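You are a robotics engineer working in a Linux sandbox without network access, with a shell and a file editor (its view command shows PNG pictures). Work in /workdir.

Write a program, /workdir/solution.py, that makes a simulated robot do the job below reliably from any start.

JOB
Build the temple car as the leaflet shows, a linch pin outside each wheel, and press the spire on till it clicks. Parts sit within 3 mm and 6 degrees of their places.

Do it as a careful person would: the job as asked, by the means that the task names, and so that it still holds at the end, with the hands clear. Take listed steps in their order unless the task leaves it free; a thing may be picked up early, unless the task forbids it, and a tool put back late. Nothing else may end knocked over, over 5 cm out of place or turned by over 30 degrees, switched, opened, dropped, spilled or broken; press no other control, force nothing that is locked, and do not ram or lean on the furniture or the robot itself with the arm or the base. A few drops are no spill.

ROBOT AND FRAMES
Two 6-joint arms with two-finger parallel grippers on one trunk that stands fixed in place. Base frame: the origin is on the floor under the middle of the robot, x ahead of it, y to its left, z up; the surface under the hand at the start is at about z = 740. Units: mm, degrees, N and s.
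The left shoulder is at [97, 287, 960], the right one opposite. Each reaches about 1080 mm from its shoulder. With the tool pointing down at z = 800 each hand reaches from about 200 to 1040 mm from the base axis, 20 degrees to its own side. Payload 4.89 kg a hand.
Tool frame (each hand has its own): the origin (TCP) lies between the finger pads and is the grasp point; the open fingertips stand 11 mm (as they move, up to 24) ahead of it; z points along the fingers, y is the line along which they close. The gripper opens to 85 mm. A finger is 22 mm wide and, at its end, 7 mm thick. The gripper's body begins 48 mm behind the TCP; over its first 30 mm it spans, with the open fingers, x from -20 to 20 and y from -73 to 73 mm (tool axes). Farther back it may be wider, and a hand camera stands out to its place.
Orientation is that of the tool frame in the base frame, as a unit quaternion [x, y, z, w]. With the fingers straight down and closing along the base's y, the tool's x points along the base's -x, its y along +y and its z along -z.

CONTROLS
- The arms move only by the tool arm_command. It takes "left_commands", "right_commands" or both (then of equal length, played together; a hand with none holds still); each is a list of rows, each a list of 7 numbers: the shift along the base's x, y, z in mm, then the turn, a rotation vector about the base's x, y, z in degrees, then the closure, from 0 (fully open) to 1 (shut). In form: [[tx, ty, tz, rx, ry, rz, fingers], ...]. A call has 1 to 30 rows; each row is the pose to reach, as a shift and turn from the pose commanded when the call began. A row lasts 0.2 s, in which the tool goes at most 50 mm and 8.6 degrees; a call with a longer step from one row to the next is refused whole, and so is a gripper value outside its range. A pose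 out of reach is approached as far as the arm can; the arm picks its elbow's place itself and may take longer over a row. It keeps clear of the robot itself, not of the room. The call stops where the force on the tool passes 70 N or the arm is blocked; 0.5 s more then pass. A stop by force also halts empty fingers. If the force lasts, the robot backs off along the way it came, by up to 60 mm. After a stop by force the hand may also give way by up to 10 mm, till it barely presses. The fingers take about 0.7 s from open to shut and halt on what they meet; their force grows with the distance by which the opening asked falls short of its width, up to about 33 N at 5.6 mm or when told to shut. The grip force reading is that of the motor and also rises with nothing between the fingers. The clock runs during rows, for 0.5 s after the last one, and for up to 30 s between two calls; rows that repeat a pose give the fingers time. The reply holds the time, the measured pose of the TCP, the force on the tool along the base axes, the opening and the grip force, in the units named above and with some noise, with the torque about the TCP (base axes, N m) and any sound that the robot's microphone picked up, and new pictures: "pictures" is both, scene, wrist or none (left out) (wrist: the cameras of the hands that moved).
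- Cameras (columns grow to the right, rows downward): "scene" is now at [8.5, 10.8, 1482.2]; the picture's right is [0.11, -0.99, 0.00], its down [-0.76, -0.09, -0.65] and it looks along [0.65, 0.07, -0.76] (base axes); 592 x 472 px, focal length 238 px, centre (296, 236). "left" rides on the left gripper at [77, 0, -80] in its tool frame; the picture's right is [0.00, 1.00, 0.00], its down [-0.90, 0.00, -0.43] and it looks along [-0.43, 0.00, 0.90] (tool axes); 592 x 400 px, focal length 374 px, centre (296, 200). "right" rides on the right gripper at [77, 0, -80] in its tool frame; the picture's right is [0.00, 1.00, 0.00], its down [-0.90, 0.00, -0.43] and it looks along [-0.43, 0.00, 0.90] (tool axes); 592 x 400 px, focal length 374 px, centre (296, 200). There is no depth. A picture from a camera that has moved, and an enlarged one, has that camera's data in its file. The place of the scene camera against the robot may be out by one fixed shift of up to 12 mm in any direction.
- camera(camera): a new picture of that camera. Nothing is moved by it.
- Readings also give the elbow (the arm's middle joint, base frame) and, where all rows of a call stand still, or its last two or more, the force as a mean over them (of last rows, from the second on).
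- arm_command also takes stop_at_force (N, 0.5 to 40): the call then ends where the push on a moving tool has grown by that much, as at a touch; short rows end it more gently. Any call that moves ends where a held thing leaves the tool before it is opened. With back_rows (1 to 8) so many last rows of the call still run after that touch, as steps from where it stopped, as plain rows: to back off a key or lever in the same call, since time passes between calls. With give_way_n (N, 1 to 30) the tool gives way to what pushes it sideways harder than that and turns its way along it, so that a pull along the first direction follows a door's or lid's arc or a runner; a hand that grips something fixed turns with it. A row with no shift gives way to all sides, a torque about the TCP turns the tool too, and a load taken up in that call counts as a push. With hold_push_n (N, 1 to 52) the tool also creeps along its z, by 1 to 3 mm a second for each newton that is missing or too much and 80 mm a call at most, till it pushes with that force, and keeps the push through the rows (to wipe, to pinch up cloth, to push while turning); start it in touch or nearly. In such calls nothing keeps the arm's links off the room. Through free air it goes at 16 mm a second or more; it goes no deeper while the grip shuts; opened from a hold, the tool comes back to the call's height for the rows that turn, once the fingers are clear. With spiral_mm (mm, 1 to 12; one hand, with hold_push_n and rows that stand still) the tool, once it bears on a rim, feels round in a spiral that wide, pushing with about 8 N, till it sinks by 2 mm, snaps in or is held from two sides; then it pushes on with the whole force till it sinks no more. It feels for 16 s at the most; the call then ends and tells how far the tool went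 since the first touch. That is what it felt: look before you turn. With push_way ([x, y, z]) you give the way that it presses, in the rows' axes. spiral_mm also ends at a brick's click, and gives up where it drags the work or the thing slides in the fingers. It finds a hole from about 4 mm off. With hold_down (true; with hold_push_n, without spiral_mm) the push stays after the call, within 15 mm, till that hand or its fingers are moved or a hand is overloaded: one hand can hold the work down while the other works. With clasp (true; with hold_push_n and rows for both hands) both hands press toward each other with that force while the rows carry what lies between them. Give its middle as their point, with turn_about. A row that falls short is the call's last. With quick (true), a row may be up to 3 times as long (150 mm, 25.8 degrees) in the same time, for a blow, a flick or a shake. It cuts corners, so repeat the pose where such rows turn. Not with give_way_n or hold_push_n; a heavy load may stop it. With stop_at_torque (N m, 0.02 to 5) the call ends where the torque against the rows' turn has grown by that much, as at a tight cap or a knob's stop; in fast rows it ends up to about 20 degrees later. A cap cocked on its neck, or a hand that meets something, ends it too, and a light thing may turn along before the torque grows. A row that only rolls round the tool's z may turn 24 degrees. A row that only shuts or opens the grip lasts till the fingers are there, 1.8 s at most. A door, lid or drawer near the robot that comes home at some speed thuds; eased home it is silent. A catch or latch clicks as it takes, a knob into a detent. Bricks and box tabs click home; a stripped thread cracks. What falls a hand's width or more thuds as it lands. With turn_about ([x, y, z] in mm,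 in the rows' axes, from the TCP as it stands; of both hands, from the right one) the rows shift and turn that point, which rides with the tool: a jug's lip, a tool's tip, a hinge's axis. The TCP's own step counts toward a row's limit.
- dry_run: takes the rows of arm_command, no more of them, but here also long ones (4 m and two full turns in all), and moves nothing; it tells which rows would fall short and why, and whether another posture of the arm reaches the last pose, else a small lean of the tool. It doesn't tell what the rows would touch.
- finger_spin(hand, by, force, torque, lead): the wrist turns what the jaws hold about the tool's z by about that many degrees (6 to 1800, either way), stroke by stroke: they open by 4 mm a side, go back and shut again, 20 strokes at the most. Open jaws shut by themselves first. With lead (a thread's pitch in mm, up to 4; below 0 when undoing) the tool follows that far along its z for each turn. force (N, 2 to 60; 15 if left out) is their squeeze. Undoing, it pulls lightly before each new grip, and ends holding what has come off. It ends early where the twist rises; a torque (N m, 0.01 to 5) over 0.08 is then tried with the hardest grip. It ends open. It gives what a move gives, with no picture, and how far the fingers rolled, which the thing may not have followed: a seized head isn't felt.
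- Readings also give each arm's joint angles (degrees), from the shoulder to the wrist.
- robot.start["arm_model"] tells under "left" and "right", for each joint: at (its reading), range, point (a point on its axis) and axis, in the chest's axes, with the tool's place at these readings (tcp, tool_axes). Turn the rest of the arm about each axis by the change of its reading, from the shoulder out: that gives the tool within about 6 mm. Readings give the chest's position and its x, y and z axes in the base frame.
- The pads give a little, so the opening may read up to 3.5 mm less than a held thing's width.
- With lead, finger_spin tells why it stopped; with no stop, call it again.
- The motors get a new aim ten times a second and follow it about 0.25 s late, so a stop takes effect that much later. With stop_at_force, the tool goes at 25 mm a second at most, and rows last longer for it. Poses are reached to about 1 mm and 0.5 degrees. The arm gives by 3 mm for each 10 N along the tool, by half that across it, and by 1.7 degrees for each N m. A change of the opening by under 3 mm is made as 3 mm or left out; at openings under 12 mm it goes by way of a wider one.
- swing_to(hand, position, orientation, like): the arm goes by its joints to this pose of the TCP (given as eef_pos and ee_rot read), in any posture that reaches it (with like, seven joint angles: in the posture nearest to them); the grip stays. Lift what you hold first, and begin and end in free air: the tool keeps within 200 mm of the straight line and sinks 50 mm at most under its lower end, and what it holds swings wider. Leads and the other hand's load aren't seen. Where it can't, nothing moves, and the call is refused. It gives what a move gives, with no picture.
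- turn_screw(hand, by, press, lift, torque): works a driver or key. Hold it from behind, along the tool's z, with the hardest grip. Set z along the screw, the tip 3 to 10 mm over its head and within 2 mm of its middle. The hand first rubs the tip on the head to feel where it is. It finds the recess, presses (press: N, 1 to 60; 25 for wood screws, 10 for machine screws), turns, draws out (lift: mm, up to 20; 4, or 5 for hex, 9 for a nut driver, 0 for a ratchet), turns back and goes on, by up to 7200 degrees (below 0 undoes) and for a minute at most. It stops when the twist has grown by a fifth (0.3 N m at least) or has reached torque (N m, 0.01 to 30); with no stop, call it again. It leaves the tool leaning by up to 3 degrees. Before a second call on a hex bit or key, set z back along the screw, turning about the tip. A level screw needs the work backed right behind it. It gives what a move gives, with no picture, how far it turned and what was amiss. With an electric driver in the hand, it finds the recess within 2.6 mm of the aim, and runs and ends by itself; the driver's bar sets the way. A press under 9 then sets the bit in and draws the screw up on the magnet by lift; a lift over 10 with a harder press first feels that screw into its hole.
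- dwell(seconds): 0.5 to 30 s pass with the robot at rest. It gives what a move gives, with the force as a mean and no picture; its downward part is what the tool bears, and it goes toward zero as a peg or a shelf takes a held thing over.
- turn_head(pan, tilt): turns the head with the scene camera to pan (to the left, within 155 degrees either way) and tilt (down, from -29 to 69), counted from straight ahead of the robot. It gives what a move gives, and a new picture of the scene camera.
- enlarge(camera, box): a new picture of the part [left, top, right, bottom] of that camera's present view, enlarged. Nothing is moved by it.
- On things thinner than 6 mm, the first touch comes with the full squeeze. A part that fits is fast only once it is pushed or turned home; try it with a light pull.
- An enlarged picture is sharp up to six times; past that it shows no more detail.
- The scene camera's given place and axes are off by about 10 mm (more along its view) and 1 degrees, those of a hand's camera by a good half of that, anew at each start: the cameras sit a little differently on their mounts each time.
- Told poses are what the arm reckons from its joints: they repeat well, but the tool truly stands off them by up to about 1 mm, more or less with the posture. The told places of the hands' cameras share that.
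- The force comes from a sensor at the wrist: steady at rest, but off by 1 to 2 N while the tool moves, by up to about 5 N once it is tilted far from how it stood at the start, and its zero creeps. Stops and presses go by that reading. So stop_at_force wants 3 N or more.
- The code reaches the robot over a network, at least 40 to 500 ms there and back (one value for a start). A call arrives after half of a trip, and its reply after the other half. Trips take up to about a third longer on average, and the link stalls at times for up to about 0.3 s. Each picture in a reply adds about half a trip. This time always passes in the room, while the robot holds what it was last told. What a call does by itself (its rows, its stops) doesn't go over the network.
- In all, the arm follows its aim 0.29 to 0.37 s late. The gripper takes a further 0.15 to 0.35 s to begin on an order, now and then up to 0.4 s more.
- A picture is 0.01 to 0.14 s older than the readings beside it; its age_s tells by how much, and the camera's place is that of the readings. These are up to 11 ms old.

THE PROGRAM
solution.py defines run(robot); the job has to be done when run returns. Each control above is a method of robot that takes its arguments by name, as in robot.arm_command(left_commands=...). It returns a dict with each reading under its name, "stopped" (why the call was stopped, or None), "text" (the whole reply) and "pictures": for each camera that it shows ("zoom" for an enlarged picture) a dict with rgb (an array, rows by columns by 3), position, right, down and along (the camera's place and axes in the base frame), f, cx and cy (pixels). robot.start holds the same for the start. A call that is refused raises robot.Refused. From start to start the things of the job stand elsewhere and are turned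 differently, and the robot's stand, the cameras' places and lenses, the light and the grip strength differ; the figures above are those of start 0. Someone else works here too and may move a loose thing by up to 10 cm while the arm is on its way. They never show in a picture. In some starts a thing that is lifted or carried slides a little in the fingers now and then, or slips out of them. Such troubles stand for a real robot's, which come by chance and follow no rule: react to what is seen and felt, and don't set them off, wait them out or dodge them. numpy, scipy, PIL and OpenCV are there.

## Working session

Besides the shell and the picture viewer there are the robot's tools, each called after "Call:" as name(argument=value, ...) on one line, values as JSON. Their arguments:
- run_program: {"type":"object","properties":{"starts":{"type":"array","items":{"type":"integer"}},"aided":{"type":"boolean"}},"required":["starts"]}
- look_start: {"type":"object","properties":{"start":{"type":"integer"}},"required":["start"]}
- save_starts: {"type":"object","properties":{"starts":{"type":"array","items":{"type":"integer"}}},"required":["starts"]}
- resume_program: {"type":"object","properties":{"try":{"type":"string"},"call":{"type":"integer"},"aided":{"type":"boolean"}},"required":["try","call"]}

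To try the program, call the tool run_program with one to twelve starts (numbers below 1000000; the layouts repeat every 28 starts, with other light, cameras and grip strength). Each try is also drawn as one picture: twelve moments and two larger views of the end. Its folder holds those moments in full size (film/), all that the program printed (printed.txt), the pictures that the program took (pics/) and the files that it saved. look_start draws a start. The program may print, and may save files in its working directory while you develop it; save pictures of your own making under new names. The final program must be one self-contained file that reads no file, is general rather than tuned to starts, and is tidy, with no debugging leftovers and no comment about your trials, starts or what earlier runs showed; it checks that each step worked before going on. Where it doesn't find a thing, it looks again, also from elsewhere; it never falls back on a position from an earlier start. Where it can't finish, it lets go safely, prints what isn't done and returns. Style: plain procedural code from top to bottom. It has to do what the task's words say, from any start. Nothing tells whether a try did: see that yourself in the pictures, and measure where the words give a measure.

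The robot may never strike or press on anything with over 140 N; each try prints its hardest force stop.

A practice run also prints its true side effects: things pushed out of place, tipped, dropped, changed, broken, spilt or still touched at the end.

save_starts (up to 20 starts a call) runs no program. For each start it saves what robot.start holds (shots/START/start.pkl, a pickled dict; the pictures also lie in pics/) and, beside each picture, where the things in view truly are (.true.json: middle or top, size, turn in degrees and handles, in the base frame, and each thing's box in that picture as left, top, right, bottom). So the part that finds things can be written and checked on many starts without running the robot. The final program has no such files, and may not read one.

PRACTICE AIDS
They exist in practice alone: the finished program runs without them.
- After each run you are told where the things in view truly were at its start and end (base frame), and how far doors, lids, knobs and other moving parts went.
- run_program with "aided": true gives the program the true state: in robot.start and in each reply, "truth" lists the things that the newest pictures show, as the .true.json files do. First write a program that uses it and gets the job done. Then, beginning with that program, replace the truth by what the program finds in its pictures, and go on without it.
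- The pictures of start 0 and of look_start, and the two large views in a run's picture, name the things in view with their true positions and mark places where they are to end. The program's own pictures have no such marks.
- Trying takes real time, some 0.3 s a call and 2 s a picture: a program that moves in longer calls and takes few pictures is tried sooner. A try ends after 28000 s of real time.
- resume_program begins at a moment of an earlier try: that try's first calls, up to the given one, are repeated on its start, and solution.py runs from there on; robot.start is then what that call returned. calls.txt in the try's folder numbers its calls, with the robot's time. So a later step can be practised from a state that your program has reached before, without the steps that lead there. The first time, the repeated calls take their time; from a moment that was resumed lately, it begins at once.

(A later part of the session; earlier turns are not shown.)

```bash
cd /workdir/dev; cat src/80_mounting.py src/90_job.py; cat x_trace.py x_run.py
```

```text
# ---------------------------------------------------------------- mounting the parts

def seat_of(slot):
    """Where a part belongs; those on the mast follow the canopy as it really sits."""
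    canopy = next(s for s in S.slots if s.name == 'canopy')
    if S.slots.index(slot) > S.slots.index(canopy) and canopy.part:
        return canopy.part.T @ inverse(canopy.seat) @ slot.seat
    return S.body.T @ slot.seat


def placings(hand, slot, hold):
    """All workable ways for a hand to put a part, held like this, into its place; the best first."""
    seat, shape, found = seat_of(slot), SHAPES[slot.name], []
    to_tool, width = inverse(hold), GRIPS[slot.name][0].width
    around = obstacles(seat[:3, 3], [t for t in S.things if t.name == 'canopy' and t.state == 'mounted'])
    out = hold[:3, 2] * (slot.stroke + 12)
    hands = hand_blocks(width, opening_for(width, 9))
    blocks = np.r_[swept(hands, out), swept(hands, -60 * Z)]
    path = np.concatenate([apply(seat @ shift(0, 0, z), shape.skin) for z in np.arange(0, slot.stroke + 13, 9)])
    on_path = [t for t in neighbours(Bag(shape=shape, T=seat), slot.stroke) if t.state in ('loose', 'fixed')
               and cKDTree(path).query(cloud([t]), distance_upper_bound=3.5)[0].min() < 3.5]
    if any(t.state == 'fixed' for t in on_path):
        return []
    for spin, roll in spins_for(seat, to_tool[:3, 2], (0, 10, -10), 90 if slot.name == 'canopy' else 15):
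        T = seat @ turn('z', spin) @ to_tool
        option = assess(hand, [T, T @ shift(out), T @ shift(0, 0, -60)], blocks, around, 0.8)
        if option:
            option.in_way = list(dict.fromkeys(option.in_way + on_path))
            option.cost += abs(roll) / 8 + 10 * len(on_path)
            option.slot, option.spin = slot, spin
            found.append(option)
    return sorted(found, key=lambda option: option.cost)


def best_placing(hand, name, hold):
    options = [o for slot in S.slots if slot.name == name and not slot.part for o in placings(hand, slot, hold)[:1]]
    return min(options, key=lambda option: option.cost, default=None)


def fetch(name):
    """Does the next thing that brings a part of this name toward a hand that can mount it."""
    if not named(name):
        return search(name)
    plans, mounters = [], []
    for lean in (0,) if name in ('wheel', 'pin') else LEANS:
        if plans:
            break
        placing = {hand: best_placing(hand, name, nominal_hold(name, lean)) for hand in HANDS}
        mounters += sorted((hand for hand in HANDS if placing[hand]), key=lambda hand: placing[hand].cost)
        for thing in named(name):
            for hand in HANDS:
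                for use, mounter in [('mount', hand), ('give', other(hand))][:1 if lean else 2]:
                    for option in grasps(thing, hand, (use,), (lean,))[:1] if placing[mounter] else []:
                        switch = distance(S.aim[hand], rest_pose(hand)) < 10
                        cost = option.cost + placing[mounter].cost + 2 * (thing.tries - thing.share)
                        plans.append((cost + 3 * (use == 'give') + 0.5 * switch, option, placing[mounter]))
    if not mounters:
        S.ready = False
        raise Trouble('no hand can get at the place of the %s' % name)
    if not plans:
        thing = min(named(name), key=lambda t: t.tries)
        direct = (abs(thing.T[2, 2]) > 0.7) != (name == 'wheel')
        return move_aside(thing, mounters[0] if direct else other(mounters[0]))
    _, option, place = min(plans, key=lambda plan: plan[0])
    in_way = option.in_way + [t for t in place.in_way if t is not option.thing]
    if in_way:
        return move_aside(in_way[0])
    if pick(option) and option.grip.use == 'give':
        hand_over(option.hand)


def search_car(name):
    """Looks whether a part has dropped into one of its places, onto the deck or close beside the car."""
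    views = views_around(3)
    for slot in [slot for slot in S.slots if slot.name == name and not slot.part]:
        slot.part = new_thing(name, seat_of(slot))
        if short_of(name) and locate(views, slot):
            slot.part.state = 'mounted'
            S.things.append(slot.part)
        else:
            slot.part = None
    for deck in (False, True):
        if short_of(name):
            discover(views, [name], middle(S.body), 200, deck)


def search_near(thing):
    """Looks for a thing around the place where it was last known."""
    place = np.r_[middle(thing)[:2], S.table.z + 15]
    if short_of(thing.name) and np.linalg.norm((place - middle(S.body))[:2]) < 110:
        search_car(thing.name)
    for far, within in ((300, 150), (430, 300)):
        if short_of(thing.name):
            review(view_of(nearer_hand(place), place, far), place, within)
    if short_of(thing.name):
        survey()


def search(name):
    """Looks for a part that is not on the list: over the whole table, then all round the car."""
    survey()
    if short_of(name):
        search_car(name)
    if short_of(name) and not named(name):
        raise Trouble('no %s is to be seen on the table' % name)


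def refit_car(view):
    """Takes the poses of body and canopy from a view. Tells whether they were found in it."""
    found = fit(S.body, [view], stiffness([8, 8, 0.15], [0.03, 0.03, 5]), [t for t in S.things if t is not S.body])
    TRACE('car', found.share, found.count, 'moved', found.T[:3, 3] - S.body.T[:3, 3], wrap(heading(found.T[:3, 0]) - heading(S.body.T[:3, 0])))
    if found.share < 0.55 or found.count < 60:
        return False
    place_body(pose(levelled(found.T)[:3, :3], np.r_[found.T[:2, 3], S.table.z]))
    for canopy in named('canopy', 'mounted'):
        found = fit(canopy, [view], stiffness([1, 1, 0.15], [0.1, 0.1, 1]), [t for t in S.things if t is not canopy], (2.5, 1.2, 0.8))
        TRACE('canopy', found.share, found.count, 'moved', found.T[:3, 3] - canopy.T[:3, 3])
        if found.share > 0.55 and found.count > 40:
            canopy.T = found.T
    return True


def sight_car(hand, T):
    """Looks at the car past the held part, with the tool's axes as at T."""
    R, thing, best = pose(T[:3, :3]), S.held[hand], None
    target = (named('canopy', 'mounted') + [S.body])[0]
    blocks, points = blocks_of(hand), thinned(surroundings(hand))
    lens = Bag(**vars(S.lens[hand]))
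    for far in (230, 290, 360):
        for aside, up in ((0, 0.25), (0.42, 0.15), (-0.42, 0.15), (0.3, 0.3), (-0.3, 0.3)):
            P = shift(apply(target.T, (0, 0, 50)) - apply(R @ CAMERA, np.array([aside, -up, 1]) * far)) @ R
            if reaches(hand, P, 2) and room(hand, P, blocks, points) > 25:
                lens.T, lens.fingers = P @ CAMERA, [Bag(shape=finger_shape(round(width_of(hand), 1)), T=P)]
                others = [t for t in S.things if t.state in ('mounted', 'base') and t is not target]
                edges = visible_edges(lens, target, others + [Bag(shape=thing.shape, T=P @ thing.hold)])
                score = len(edges.points) / far * (1 - abs(aside) / 3)
                if best is None or score > best[0]:
                    best = score, P
    if best is not None:
        travel(hand, best[1])
    view = look(hand) if best is not None else view_of(hand, middle(S.body), 300)
    if not refit_car(view):
        sight_body(hand)
    return view


def replan(option):
    """The placing nearest to a planned one that suits how the part now sits in the fingers."""
    options = [o for o in placings(option.hand, option.slot, S.held[option.hand].hold) if not o.in_way]
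    return min(options, key=lambda o: o.cost + turned(o.T, option.T) / 30, default=None)


def standing_out(slot, thing):
    return apply(inverse(seat_of(slot)), thing.T[:3, 3])[2]


def insert(option):
    """Feeds the held part into its place, feeling round for the hole, and lets go of it there."""
    hand, slot = option.hand, option.slot
    thing = S.held[hand]

    def at(out, aside=(0, 0)):
        return seat_of(slot) @ shift(*aside, out) @ turn('z', option.spin) @ inverse(thing.hold)

    travel(hand, at(slot.stroke + 12))
    stop = 4.0 if slot.name == 'green tier' else 0.0
    for aside in ((0, 0), (0, 0), (1.5, 0), (-1.5, 0), (0, 1.5), (0, -1.5)):
        check_load(hand)
        option = replan(option)
        if not option:
            raise Trouble('the %s sits askew in the fingers' % thing.name)
        stops = [at(slot.stroke + 6, aside), at(slot.stroke + 2, aside), at(stop, aside)]
        met = feel(hand, stops, 4, 3 if slot.stroke < 30 else 5)
        TRACE('insert', slot.name, aside, 'met', met, 'out', standing_out(slot, thing), 'at', apply(inverse(seat_of(slot)), thing.T[:3, 3])[:2], 'F', force_on(hand))
        if standing_out(slot, thing) < slot.stroke - 5 or not holds(hand):
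            thing.seat, slot.part = inverse(S.body.T) @ thing.T, thing
            return let_go(hand, 'mounted', 9, 75)
        glide(hand, at(slot.stroke + 8, aside), 5)
    raise Trouble('the %s does not go into its place' % slot.name)


def locate(views, slot):
    """Fits the part of a place to views. Tells whether it is there; None if too little of it shows."""
    thing, seat = slot.part, seat_of(slot)
    others = [t for t in S.things if t is not thing]
    spin = turn('z', heading((inverse(seat) @ thing.T)[:3, 0]))
    prior, best = stiffness([0.6, 0.6, 4], [1, 1, 2], seat[:3, :3]), None
    for out in (0, *np.arange(standing_out(slot, thing), 3, -6), *np.arange(6, slot.stroke, 6)):
        found = fit(Bag(shape=thing.shape, T=seat @ shift(0, 0, out) @ spin), views, prior, others, (3, 1.5, 0.8))
        for_it, shown = sum(evidence(view, found, others) for view in views)
        if out == 0 and (shown < 60 or found.count < 12):
            return None
        found.score = found.share + for_it / max(shown, 60)
        if convincing(for_it / max(shown, 60), found.share) and (best is None or found.score > best.score + 0.15):
            best = found
        if best and best.score > 1.25:
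            break
    TRACE('seated', slot.name, S.slots.index(slot), best and ('share', round(best.share, 2), best.count, 'score', round(best.score, 2), apply(inverse(seat), best.T[:3, 3]), round(angle(best.T[:3, 2], seat[:3, 2]), 1)))
    if best is None or np.hypot(*apply(inverse(seat), best.T[:3, 3])[:2]) > 3:
        return False
    thing.T, thing.seat = best.T, inverse(S.body.T) @ best.T
    return True


def views_around(count):
    """Slanting views of the car from sides far apart, each set right by the body that it shows."""
    top = max(middle(t)[2] for t in S.things if t.state in ('base', 'mounted'))
    target, far = np.r_[S.body.T[:2, 3], (S.table.z + top) / 2], 230 + 0.7 * (top - S.table.z)
    views, used = [], []
    for _ in range(count):
        spots = [(min([abs(wrap(yaw - u)) for u in used] + [150]) - abs(lean + 15) + 10 * (yaw % 90 > 0)
                  - 40 * (distance(S.aim[hand], rest_pose(hand)) < 10), yaw, hand, lean)
                 for yaw in range(0, 360, 45) for hand in HANDS for lean in (-15, 0)]
        for _, yaw, hand, lean in sorted(spots, reverse=True):
            T = vantage(hand, target, heading(S.body.T[:3, 0]) + yaw, far, lean)
            if T is not None:
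                used.append(yaw)
                travel(hand, T, FULL_OPENING)
                view = look(hand)
                before = S.body.T
                if refit_car(view) and views:
                    view.T = before @ inverse(S.body.T) @ view.T
                    place_body(before)
                views.append(view)
                break
    return views


def push_home(slot):
    """Takes a part that stands out of its place in the fingers again, and pushes it in."""
    thing, hold, seat = slot.part, nominal_hold(slot.name), seat_of(slot)
    out, width = standing_out(slot, thing), GRIPS[slot.name][0].width
    thing.state, thing.tries = 'held', thing.tries + 1
    options = [o for hand in HANDS for o in placings(hand, slot, hold)[:1] if not o.in_way]
    thing.state = 'mounted'
    if not options:
        return
    option = min(options, key=lambda o: o.cost)
    hand, T = option.hand, shift(out * seat[:3, 2]) @ option.T
    TRACE('push home', slot.name, out)
    travel(hand, T @ shift(0, 0, -60), opening_for(width, 9))
    if not feel(hand, [T], 5):
        set_fingers(hand, 0)
        if abs(width_of(hand) + 1 - width) < 3.5:
            feel(hand, [option.T], 4 if slot.name == 'wheel' else 12, 3)
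            thing.T = tool(hand) @ hold
            thing.seat = inverse(S.body.T) @ thing.T
        set_fingers(hand, opening_for(width, 9))
    glide(hand, S.aim[hand] @ shift(0, 0, -75), 12, 1)


def sits_well(slot):
    leeway = 2.0 if slot.name == 'wheel' else 2.8
    return standing_out(slot, slot.part) < leeway and angle(slot.part.T[:3, 2], seat_of(slot)[:3, 2]) < 5


def inspect(slots):
    """Looks at these places from several sides, frees those that are empty, and pushes home what stands out."""
    for last in (False, False, True):
        views = views_around(3)
        for slot in slots:
            if locate(views, slot) is False:
                lose(slot.part)
                slot.part = None
        if not all(slot.part for slot in slots):
            raise Trouble('a part is not in its place')
        slots = [slot for slot in slots if not sits_well(slot)]
        if last or not slots:
            return
        for slot in slots:
            push_home(slot)


def mount(hand):
    """Puts the held part into a free place of its kind, and checks that it sits there."""
    thing = S.held[hand]
    option = best_placing(hand, thing.name, thing.hold)
    if option and not option.in_way:
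        review(sight_car(hand, option.T), option.T[:3, 3], 90)
        option = replan(option)
    if not option or option.in_way:
        return put_down(hand, other(hand))
    slot = option.slot
    TRACE('mount', hand, thing.name, S.slots.index(slot), 'gap', option.gap, 'yaw', heading(option.T[:3, 0]))
    insert(option)
    view = look(hand)
    if not (refit_car(view) and locate([view], slot) and sits_well(slot)):
        inspect([slot])


def press_spire():
    """Presses on the spire's tip with one of the shut fingers, harder and harder till it clicks."""
    slot = S.slots[-1]
    tip = seat_of(slot)[:3, 3] + (SHAPES['spire'].skin[:, 2].max() + 2) * Z
    around = obstacles(tip, [slot.part])
    options = [assess(hand, [T, shift(0, 0, 50) @ T], hand_blocks(0), around) for hand in HANDS
               for yaw in range(0, 360, 30) for T in [shift(tip) @ downward(yaw) @ shift(0, 3.5, -fingertip(0))]]
    options = [o for o in options if o]
    if not options:
        raise Trouble('no hand can get over the spire')
    option = min(options, key=lambda o: o.cost + distance(o.T, S.aim[o.hand]) / 200)
    hand = option.hand
    travel(hand, shift(0, 0, 30) @ option.T, 0)
    if feel(hand, [shift(0, 0, 8) @ option.T, shift(0, 0, -6) @ option.T], 4, 2.5):
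        for force in (15, 24, 33, 42, 52, 52):
            if not S.clicked:
                play({hand: [S.aim[hand]] * 8}, 0, hold_push_n=force)
                TRACE('press', force, tool(hand)[2, 3] - option.T[2, 3], force_on(hand), S.clicked)
    glide(hand, shift(0, 0, 80) @ S.aim[hand], 8)
    if not S.clicked:
        raise Trouble('the spire has not clicked')
# ---------------------------------------------------------------- the job

def recover():
    """After a trouble: writes off what has left the fingers, backs the hands off and sets down what they hold."""
    if S.held['left'] and S.held['left'] is S.held['right']:
        S.held['left' if holds('right') else 'right'] = None
    for hand in HANDS:
        thing = S.held[hand]
        if thing and not holds(hand):
            S.held[hand] = None
            lose(thing)
    for hand in sorted(HANDS, key=lambda h: S.held[h] is not None):
        if not S.held[hand]:
            S.opening[hand] = max(S.opening[hand], opening_for(width_of(hand), 0))
        if room(hand, S.aim[hand], blocks_of(hand), surroundings(hand)) < 25:
            back = S.aim[hand] @ shift(0, 0, -50)
            feel(hand, [back if reaches(hand, back, -4) else shift(0, 0, 40) @ S.aim[hand]], 12)
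    for hand in HANDS:
        if S.held[hand]:
            put_down(hand)


def get_ready():
    """Finds the body, calibrates both cameras on it, lists the parts and makes room."""
    if not S.body:
        rest_both()
        find_body()
        S.body = named('body')[0]
        S.body.state = 'base'
    first = nearer_hand(middle(S.body))
    for hand in (first, other(first)):
        if not S.calibrated[hand]:
            calibrate(hand)
    if not S.surveys:
        survey()
    prepare_site()
    S.ready = True


def next_step():
    """Does the next thing that the leaflet asks for. Tells whether the job is done."""
    count = next((k for k, slot in enumerate(S.slots) if not slot.part), len(S.slots))
    name = S.slots[count].name if count < len(S.slots) else None
    TRACE('== step', name)
    if S.lost:
        search_near(S.lost.pop())
    elif not S.ready:
        get_ready()
    elif name is None and not S.clicked:
        press_spire()
    elif name in ('pin', 'canopy', None) and name not in S.inspected:
        inspect(S.slots[:count])
        S.inspected.add(name)
    elif name is None:
        return True
    else:
        fetch(name)
        for hand in HANDS:
            if S.held[hand]:
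                mount(hand)
    return False


def stand_clear():
    """Lets go of whatever is still held, as low as it can, and takes both hands out of the way."""
    for step in (recover, recover, let_go_anywhere, rest_both):
        try:
            step()
        except (Trouble, S.robot.Refused) as trouble:
            print('While standing clear:', trouble)


def let_go_anywhere():
    for hand in HANDS:
        if S.held[hand]:
            drop = apply(S.held[hand].T, S.held[hand].shape.skin)[:, 2].min() - S.table.z
            feel(hand, [shift(0, 0, -drop) @ S.aim[hand]], 4)
            let_go(hand, 'loose')


def report():
    missing = ['a %s is not mounted' % slot.name for slot in S.slots if not slot.part]
    missing += ['a %s does not sit right' % slot.name for slot in S.slots if slot.part and not sits_well(slot)]
    missing += ['the spire has not clicked'] * (not S.clicked)
    print('Not done: ' + '; '.join(missing) if missing else 'The temple car is built and its spire has clicked.')


def run(robot):
    begin(robot)
    most, idle, setbacks, troubled = 0, 0, 0, False
    while idle < 30 and setbacks < 9:
        try:
            if troubled:
                recover()
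            troubled = False
            if next_step():
                break
        except (Trouble, robot.Refused) as trouble:
            TRACE('TROUBLE', trouble)
            print('Setback:', trouble)
            setbacks, troubled = setbacks + 1, True
        idle += 1
        if sum(slot.part is not None for slot in S.slots) > most:
            most, idle, setbacks = most + 1, 0, 0
    if troubled or any(S.held.values()):
        stand_clear()
    else:
        rest_both()
    report()
import pickle, time, traceback, sys
np.set_printoptions(precision=2, suppress=True, linewidth=200)
_LOG = open('log.txt', 'w'); _VIEWS = open('views.pkl', 'wb'); _N = [0, 0]; _T0 = time.time()
def TRACE(*a):
    print('%6.1f c%d v%d' % (S.readings.get('clock', 0), _N[1], _N[0] - 1), *[round(x, 2) if isinstance(x, float) else x for x in a], file=_LOG, flush=True)
def KEEP(hand, view):
    d = {k: v for k, v in vars(view).items() if k in ('told', 'T', 'f', 'c', 'balance', 'tool')}
    d.update(hand=hand, png=cv2.imencode('.webp', np.ascontiguousarray(view.rgb), [cv2.IMWRITE_WEBP_QUALITY, 101])[1], truth=S.readings.get('truth'), clock=S.readings['clock'], width=width_of(hand) if hand in HANDS else None,
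             table=vars(S.table).copy(), caller=[f.name for f in traceback.extract_stack()[-6:-1]],
             things=[{k: v for k, v in vars(t).items() if k in ('name', 'T', 'state', 'hold', 'seat')} for t in S.things])
    pickle.dump(d, _VIEWS); _VIEWS.flush(); _N[0] += 1
class _Counted:
    def __init__(self, robot): self.robot = robot; self.start = robot.start; self.Refused = robot.Refused
    def __getattr__(self, name):
        def call(**k):
            _N[1] += 1
            r = getattr(self.robot, name)(**k)
            if r.get('stopped'): TRACE('   stop:', r['stopped'][:100], {h: r[h + '_ft_force'] for h in HANDS if h + '_commands' in k})
            if r.get('heard'): TRACE('   heard:', r['heard'])
            return r
        return call
_run = run
def run(robot):
    try:
        _run(_Counted(robot))
    except Exception:
        TRACE(traceback.format_exc()); print('EXC')
    TRACE('end', time.time() - _T0)
```

```bash
cd /workdir/dev; cat ed.py sol.py t18.py fake.py sumlog.sh v.py; ls ../runs | tail -30
```

```text
import re,sys
def sub(f,a,b,n=1):
    p='/workdir/dev/src/'+f; s=open(p).read()
    assert s.count(a)>=1,(f,a)
    assert n==0 or s.count(a)==n,(f,a,s.count(a))
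    open(p,'w').write(s.replace(a,b))
def fn(f,name,new):
    """replace top-level def `name` by text (may hold several defs; '' deletes)"""
    p='/workdir/dev/src/'+f; s=open(p).read()
    m=re.search(r'^def %s\(.*?(?=^\S|\Z)'%name,s,re.S|re.M); 
    m=re.search(r'^def %s\([^\n]*\n(?:(?:[ \t]+[^\n]*)?\n?)*'%name,s,re.M); assert m,name
    s=s[:m.start()]+(new.strip('\n')+'\n\n\n' if new else '')+s[m.end():]
    open(p,'w').write(s.rstrip('\n')+'\n')
import build, pickle
exec(compile(build.source(),'/workdir/tmp/src_all.py','exec'))
open('/workdir/tmp/src_all.py','w').write(build.source())
from lg import load, sheet
def overlay(view,things,others=(),match=0,scale=1,crop=None):
    im=np.ascontiguousarray(view.rgb.copy()); off=np.zeros(2)
    if crop is not None:
        px=np.concatenate([project(view,apply(t.T,t.shape.skin)) for t in things]); lo=np.maximum(px.min(0)-8,0).astype(int); hi=np.minimum(px.max(0)+8,im.shape[1::-1]).astype(int)
        if (hi-lo).min()>4: im=im[lo[1]:hi[1],lo[0]:hi[0]]; off=lo
        scale=min(crop[0]/im.shape[1],crop[1]/im.shape[0])
    if scale!=1: im=cv2.resize(im,None,fx=scale,fy=scale,interpolation=cv2.INTER_CUBIC)
    for t in things:
        e=visible_edges(view,t,[o for o in list(things)+list(others) if o is not t])
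        if not len(e.points): continue
        px=project(view,apply(t.T,e.points))
        for p in px: cv2.circle(im,tuple(int(v) for v in ((p-off)*scale-0.5)*16),16,(0,255,255),-1,cv2.LINE_AA,4)
        if match:
            q,w=match_edges(view,e,t.T,match)
            for p,k in zip(q,w):
                if k>0.3: cv2.circle(im,tuple(int(v) for v in ((p-off)*scale-0.5)*16),14,(255,0,255),-1,cv2.LINE_AA,4)
    return im
def classimg(view):
    m=colours_of(view); pal=np.array([[255,0,0],[0,200,0],[255,200,0],[0,120,255],[255,255,255]],np.float32)
    k=m[:5].argmax(0); return (pal[k]*m[:5].max(0)[...,None]).astype(np.uint8)
def views_of(run, only=None):
    out=[]; f=open(f'/workdir/runs/{run}/views.pkl','rb')
    while True:
        try: d=pickle.load(f)
        except Exception: break
        if only is not None and len(out) not in only: out.append(None); continue
        v=Bag(**d)
        for M in (v.T,v.told): u,_,w=np.linalg.svd(M[:3,:3]); M[:3,:3]=u@w
        v.rgb=cv2.imdecode(v.png,1); v.colours=None
        v.fingers=[Bag(shape=finger_shape(round(v.width,1)),T=v.tool)] if v.width is not None else []
        v.things=[Bag(shape=SHAPES[t['name']],share=0,**t) for t in v.things]
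        out.append(v)
    return out
def restore(v): S.table=Bag(**v.table); S.things=list(v.things)
from sol import *
import sys
np.set_printoptions(precision=2,suppress=True,linewidth=200)
# t18.py run:last_view:slot ... : crops of the three inspect views for a slot with the fit statistics
ims=[];labs=[]
for a in sys.argv[1:]:
    run,k,n=a.split(':'); k=int(k); n=int(n); V=views_of(run,[k-2,k-1,k]); restore(V[k]); S.slots=leaflet_steps(); S.body=named('body','base')[0]
    slot=S.slots[n]; seat=S.body.T@slot.seat
    t=min((t for t in S.things if t.name==slot.name),key=lambda t:distance(t.T,seat)); others=[o for o in S.things if o is not t]
    for i in (k-2,k-1,k):
        v=V[i]; th=Bag(shape=t.shape,T=seat,name=t.name)
        f=fit(th,[v],stiffness([0.6,0.6,4],[1,1,2],seat[:3,:3]),others,(3,1.5,.8))
        print(a,i,'share %.2f n %d'%(f.share,f.count),'ev',evidence(v,th,others),'fit',apply(inverse(seat),f.T[:3,3]),'far %.0f'%np.linalg.norm(v.T[:3,3]-seat[:3,3]))
        c=project(v,middle(th)); v2=Bag(**vars(v)); lo=np.clip(c-(75,55),0,(592-150,400-110)).astype(int)
        v2.rgb=v.rgb[lo[1]:lo[1]+110,lo[0]:lo[0]+150]; v2.c=v.c-lo; im=overlay(v2,[th],others,scale=3); ims.append(im); labs.append('%s %d'%(run[4:],i))
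sheet(ims,'/workdir/tmp/v.png',3,1,labs)
"""planner-only run: python3 fake.py RUN [drops] [seed] [m]  (map = things after the first survey of that run; m mirrors it)"""
import sys,time,traceback,os,pickle,build
G={}; exec(compile(build.source(),'/workdir/tmp/src_all.py','exec'),G); open('/workdir/tmp/src_all.py','w').write(build.source())
globals().update({k:v for k,v in G.items() if not k.startswith('__')})
np.set_printoptions(precision=1,suppress=True,linewidth=200)
def getmap(run):
    p=f'/workdir/tmp/{run}.map2'
    if not os.path.exists(p):
        f=open(f'/workdir/runs/{run}/views.pkl','rb'); was=False
        while True:
            d=pickle.load(f); s='survey' in d['caller']
            if was and not s: break
            was=was or s
        pickle.dump((d['table'],[(t['name'],t['T'],t['state']) for t in d['things']]),open(p,'wb'))
    return pickle.load(open(p,'rb'))
class Fake:
    class Refused(Exception): pass
    def __init__(s,drops,rng):
        s.T={h:rest_pose(h) for h in HANDS}; s.w={h:85.2 for h in HANDS}; s.block={h:0 for h in HANDS}; s.t=0; s.calls=0; s.rng=rng; s.drops=drops; s.hidden=[]; s.heard=''
        pic=dict(rgb=np.zeros((400,592,3),np.uint8),position=[0,0,0],right=X,down=Y,along=Z,f=374,cx=296,cy=200)
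        s.start=dict(s.read(),pictures={h:pic for h in HANDS})
    def read(s):
        r={'clock':s.t,'stopped':None}
        for h in HANDS: r.update({h+'_eef_pos':s.T[h][:3,3].copy(),h+'_ee_rot':Rotation.from_matrix(s.T[h][:3,:3]).as_quat(),h+'_grip_width':s.w[h],h+'_ft_force':[0,0,0]})
        return r
    def arm_command(s,**k):
        s.calls+=1; stop=None
        for h in HANDS:
            rows=k.get(h+'_commands')
            if not rows: continue
            assert len(rows)<=30; T0=s.T[h]; prev=T0; s.t+=0.2*len(rows)+0.7
            for r in rows:
                T=rotation(np.radians(r[3:6]))@pose(T0[:3,:3]); T[:3,3]=T0[:3,3]+r[:3]
                if distance(T,prev)>50 or turned(T,prev)>8.6: raise s.Refused('step %.0f %.1f'%(distance(T,prev),turned(T,prev)))
                if not reaches(h,T,-6): G['TRACE']('UNREACHABLE',h,T[:3,3])
                if 'stop_at_force' in k: s.t+=max(0,distance(T,prev)/25-0.2)
                prev=T; t=S.held[h]
                if t and t is not S.held[other(h)] and distance(T,T0)>20 and s.rng.random()<s.drops:
                    t.T=T@t.hold; s.drop(t); s.block[h]=0; stop='the held thing left the tool'; break
            s.T[h]=prev; want=85.2*(1-rows[-1][6])
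            if want>s.block[h]: s.block[h]=0
            s.w[h]=max(want,s.block[h])
        r=s.read(); r['stopped']=stop
        if 'hold_push_n' in k: r['heard']='snap'
        if sys._getframe(3).f_code.co_name=='press_spire' and 'stop_at_force' in k: r['stopped']='touch'
        return r
    def drop(s,t):
        rests=RESTS[t.name]+[u for u in UPSETS.get(t.name,[]) if 'tier' not in t.name]
        for k in range(999):
            tilt=rests[s.rng.integers(len(rests))][0]; p=middle(t)+s.rng.normal(size=3)*(15+k)
            deck=(np.abs(apply(inverse(S.body.T),p)[:2])<(35,70)).all() and t.name!='canopy'
            n=G['new_thing'](t.name,resting(t.name,tilt,s.rng.uniform(0,360),p,S.table.z+DECK*deck))
            rest=[o for o in S.things+s.hidden if o is not t and o.state!='held' and not(deck and o is S.body)]
            pts=cloud([n]); pts=np.r_[pts,pts-4*Z]
            if on_table(p,40) and cKDTree(cloud(rest)).query(pts)[0].min()>2.5 and (deck or np.abs(apply(inverse(S.body.T),cloud([n]))[:,:2]/(47,63)).max(1).min()>1): break
        G['TRACE']('DROP',t.name,tilt,middle(n),'deck'*int(deck)); s.hidden.append(n)
def simulate(run,drops=0,seed=0,mirror=False):
    tb,th=getmap(run); S.table=Bag(**tb); R=Fake(drops,np.random.default_rng(seed)); log=open(f'/workdir/tmp/fake_{run}_{seed}.log','w'); notes=[]
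    def TR(*a):
        print('%6.0f'%R.t,*a,file=log,flush=True)
        if a[0] in ('TROUBLE','DROP','shove','move aside','UNREACHABLE','slid'): notes.append(a[0]+':'+str(a[1] if a[0]!='shove' else a[2])[:50]+(' %s %s'%(a[2],a[4]) if a[0]=='DROP' else ''))
    M=MIRROR if mirror else np.eye(4); b0=G0['begin']
    def begin(robot):
        b0(robot); S.table=Bag(**tb); S.table.T=M@S.table.T@M
        for n,T,st in th: t=G['new_thing'](n,M@T@M); t.state=st; S.things.append(t)
        S.body=named('body','base')[0]; S.calibrated={h:True for h in HANDS}; S.surveys=1
    def reveal(*a,**k): S.things+=R.hidden; R.hidden.clear()
    def locate(views,slot):
        if slot.part not in S.things: return False
        slot.part.T=seat_of(slot); slot.part.seat=inverse(S.body.T)@slot.part.T; return True
    def set_fingers(hand,o):
        f=sys._getframe(1)
        if o==0: R.block[hand]={'close_on':f.f_locals.get('width',0)-1,'slide_body':13}.get(f.f_code.co_name,0)
        G0['set_fingers'](hand,o)
    def shove(o):
        G0['shove'](o); t=o.thing
        if t.name=='pin' and t.T[2,2]<-0.9: t.T=resting('pin',90,heading(-o.push),middle(t),S.table.z)
    G.update(TRACE=TR,begin=begin,look=lambda *a:Bag(T=np.eye(4)),review=reveal,survey=reveal,discover=reveal,locate=locate,refit_car=lambda v:True,set_fingers=set_fingers,shove=shove,
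             check_load=lambda h,e=None:require_hold(h),sight_body=lambda h:view_of(h,middle(S.body),300),print=lambda *a:a[0].startswith('Setback') or notes.append(' '.join(map(str,a))[:90]))
    t0=time.time()
    try: G['run'](R)
    except Exception: traceback.print_exc()
    import itertools
    print(run,seed,'m'*mirror,'%.0fs robot %d calls %.0fs cpu |'%(R.t,R.calls,time.time()-t0),'; '.join(k+('*%d'%n if n>1 else '') for k,g in itertools.groupby(notes) for n in [len(list(g))])[-900:],flush=True)
G0=dict(G)
if __name__=='__main__':
    a=sys.argv
    for run in a[1].split(','): simulate(run,float(a[2]) if len(a)>2 else 0,int(a[3]) if len(a)>3 else 0,len(a)>4)
#!/bin/bash
# one summary per run folder
for d in "$@"; do echo "== $d: $(tail -1 /workdir/runs/$d/printed.txt | cut -c1-150) | $(tail -1 /workdir/runs/$d/log.txt)"; grep -e TROUBLE -e 'heard' -e shove -e 'push home' -e Error -e 'left the tool' /workdir/runs/$d/log.txt | cut -c1-${W:-130} | head -${N:-12}; done
import sys
from sol import *
# v.py run idx[,idx..] [scale] : overlay of the things known at each view
run=sys.argv[1]; idx=[int(i) for i in sys.argv[2].split(',')]; sc=float(sys.argv[3]) if len(sys.argv)>3 else 1
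V=views_of(run,idx); ims=[]
for i in idx:
    v=V[i]; restore(v)
    for t in v.things:
        if t.state=='held' and np.linalg.norm((v.tool@t.hold)[:3,3]-t.T[:3,3])<60: t.T=v.tool@t.hold
    near=[t for t in v.things if t.name!='leaflet' and inside(v,project(v,middle(t)),-150) and (middle(t)-v.T[:3,3])@v.T[:3,2]>30]
    ims.append(overlay(v,near) if '-n' not in sys.argv else v.rgb)
sheet(ims,'/workdir/tmp/v.png',2 if len(ims)<5 else 3,sc,idx)
009_start1
009_start8
010_start0
010_start1
010_start8
011_start0
012_start0
013_start0
014_start1
014_start10
014_start12
014_start2
014_start3
014_start6
014_start7
014_start8
015_start1
015_start6
016_start10
016_start11
016_start12
016_start13
016_start2
016_start3
016_start4
016_start5
016_start6
016_start7
016_start8
016_start9
```

```bash
cd /workdir/dev; export OMP_NUM_THREADS=1; grep -h -e 'seated' ../runs/016_start*/log.txt | grep -v share | head -40; python3 t18.py 016_start7:144:5 016_start13:115:4 016_start2:153:10 016_start9:152:12
```

```text
 925.7 c373 v137 seated pin 4 None
1243.5 c510 v182 seated pillar 9 None
 907.4 c360 v126 seated pin 4 None
 808.0 c322 v115 seated pin 4 None
 832.8 c330 v118 seated pin 4 None
 948.2 c361 v142 seated pin 4 None
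 948.2 c361 v142 seated pin 5 None
 972.9 c369 v145 seated pin 4 None
 972.9 c369 v145 seated pin 5 None
1037.3 c387 v158 seated pin 4 None
1037.3 c387 v158 seated pin 5 None
1129.7 c411 v179 seated pin 4 None
1129.7 c411 v179 seated pin 5 None
1182.2 c424 v190 seated pin 4 None
1182.2 c424 v190 seated pin 5 None
1235.5 c437 v201 seated pin 4 None
1235.5 c437 v201 seated pin 5 None
1291.3 c450 v212 seated pin 4 None
1291.3 c450 v212 seated pin 5 None
1344.2 c463 v223 seated pin 4 None
1344.2 c463 v223 seated pin 5 None
1396.7 c476 v234 seated pin 4 None
1396.7 c476 v234 seated pin 5 None
1448.5 c489 v245 seated pin 4 None
1448.5 c489 v245 seated pin 5 None
 488.9 c198 v72 seated pin 6 None
1031.7 c442 v153 seated pillar 10 None
1054.7 c450 v156 seated pillar 10 None
 639.8 c257 v90 seated pin 5 None
 755.6 c305 v105 seated pin 4 None
1162.0 c493 v170 seated pillar 10 None
 604.2 c242 v84 seated pin 4 None
 981.0 c431 v144 seated pin 5 None
1003.8 c439 v147 seated pin 5 None
1096.5 c462 v168 seated pin 5 None
1147.2 c475 v179 seated pin 5 None
1201.0 c488 v190 seated pin 5 None
1252.6 c501 v201 seated pin 5 None
1302.1 c514 v212 seated pin 5 None
1356.0 c527 v223 seated pin 5 None
016_start7:144:5 142 share 0.59 n 17 ev [ 28.23 156.89] fit [-0.1   0.07  0.3 ] far 329
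016_start7:144:5 143 share 0.88 n 25 ev [ 30.63 149.32] fit [ 0.43  0.5  -2.9 ] far 396
016_start7:144:5 144 share 0.96 n 27 ev [-20.35 111.69] fit [-0.34  0.76  0.13] far 366
016_start13:115:4 113 share 0.87 n 39 ev [ 66.22 203.54] fit [-0.62  0.1  -1.1 ] far 339
016_start13:115:4 114 share 1.00 n 25 ev [ 65.73 125.63] fit [-0.32 -1.   -0.03] far 362
016_start13:115:4 115 share 0.07 n 28 ev [-51.74 129.02] fit [0. 0. 0.] far 394
016_start2:153:10 151 share 0.66 n 62 ev [ 92.8  370.53] fit [-0.7   1.82 -2.47] far 456
016_start2:153:10 152 share 0.00 n 0 ev [0. 0.] fit [0. 0. 0.] far 494
016_start2:153:10 153 share 0.46 n 57 ev [ 46.77 351.73] fit [ 1.06  1.91 -0.89] far 467
016_start9:152:12 150 share 0.35 n 26 ev [ 33.85 176.39] fit [ 0.48  1.02 -0.98] far 485
016_start9:152:12 151 share 0.56 n 16 ev [37.52 90.12] fit [ 0.28 -0.15  3.44] far 484
016_start9:152:12 152 share 0.00 n 0 ev [0. 0.] fit [ 0. -0.  0.] far 501
```

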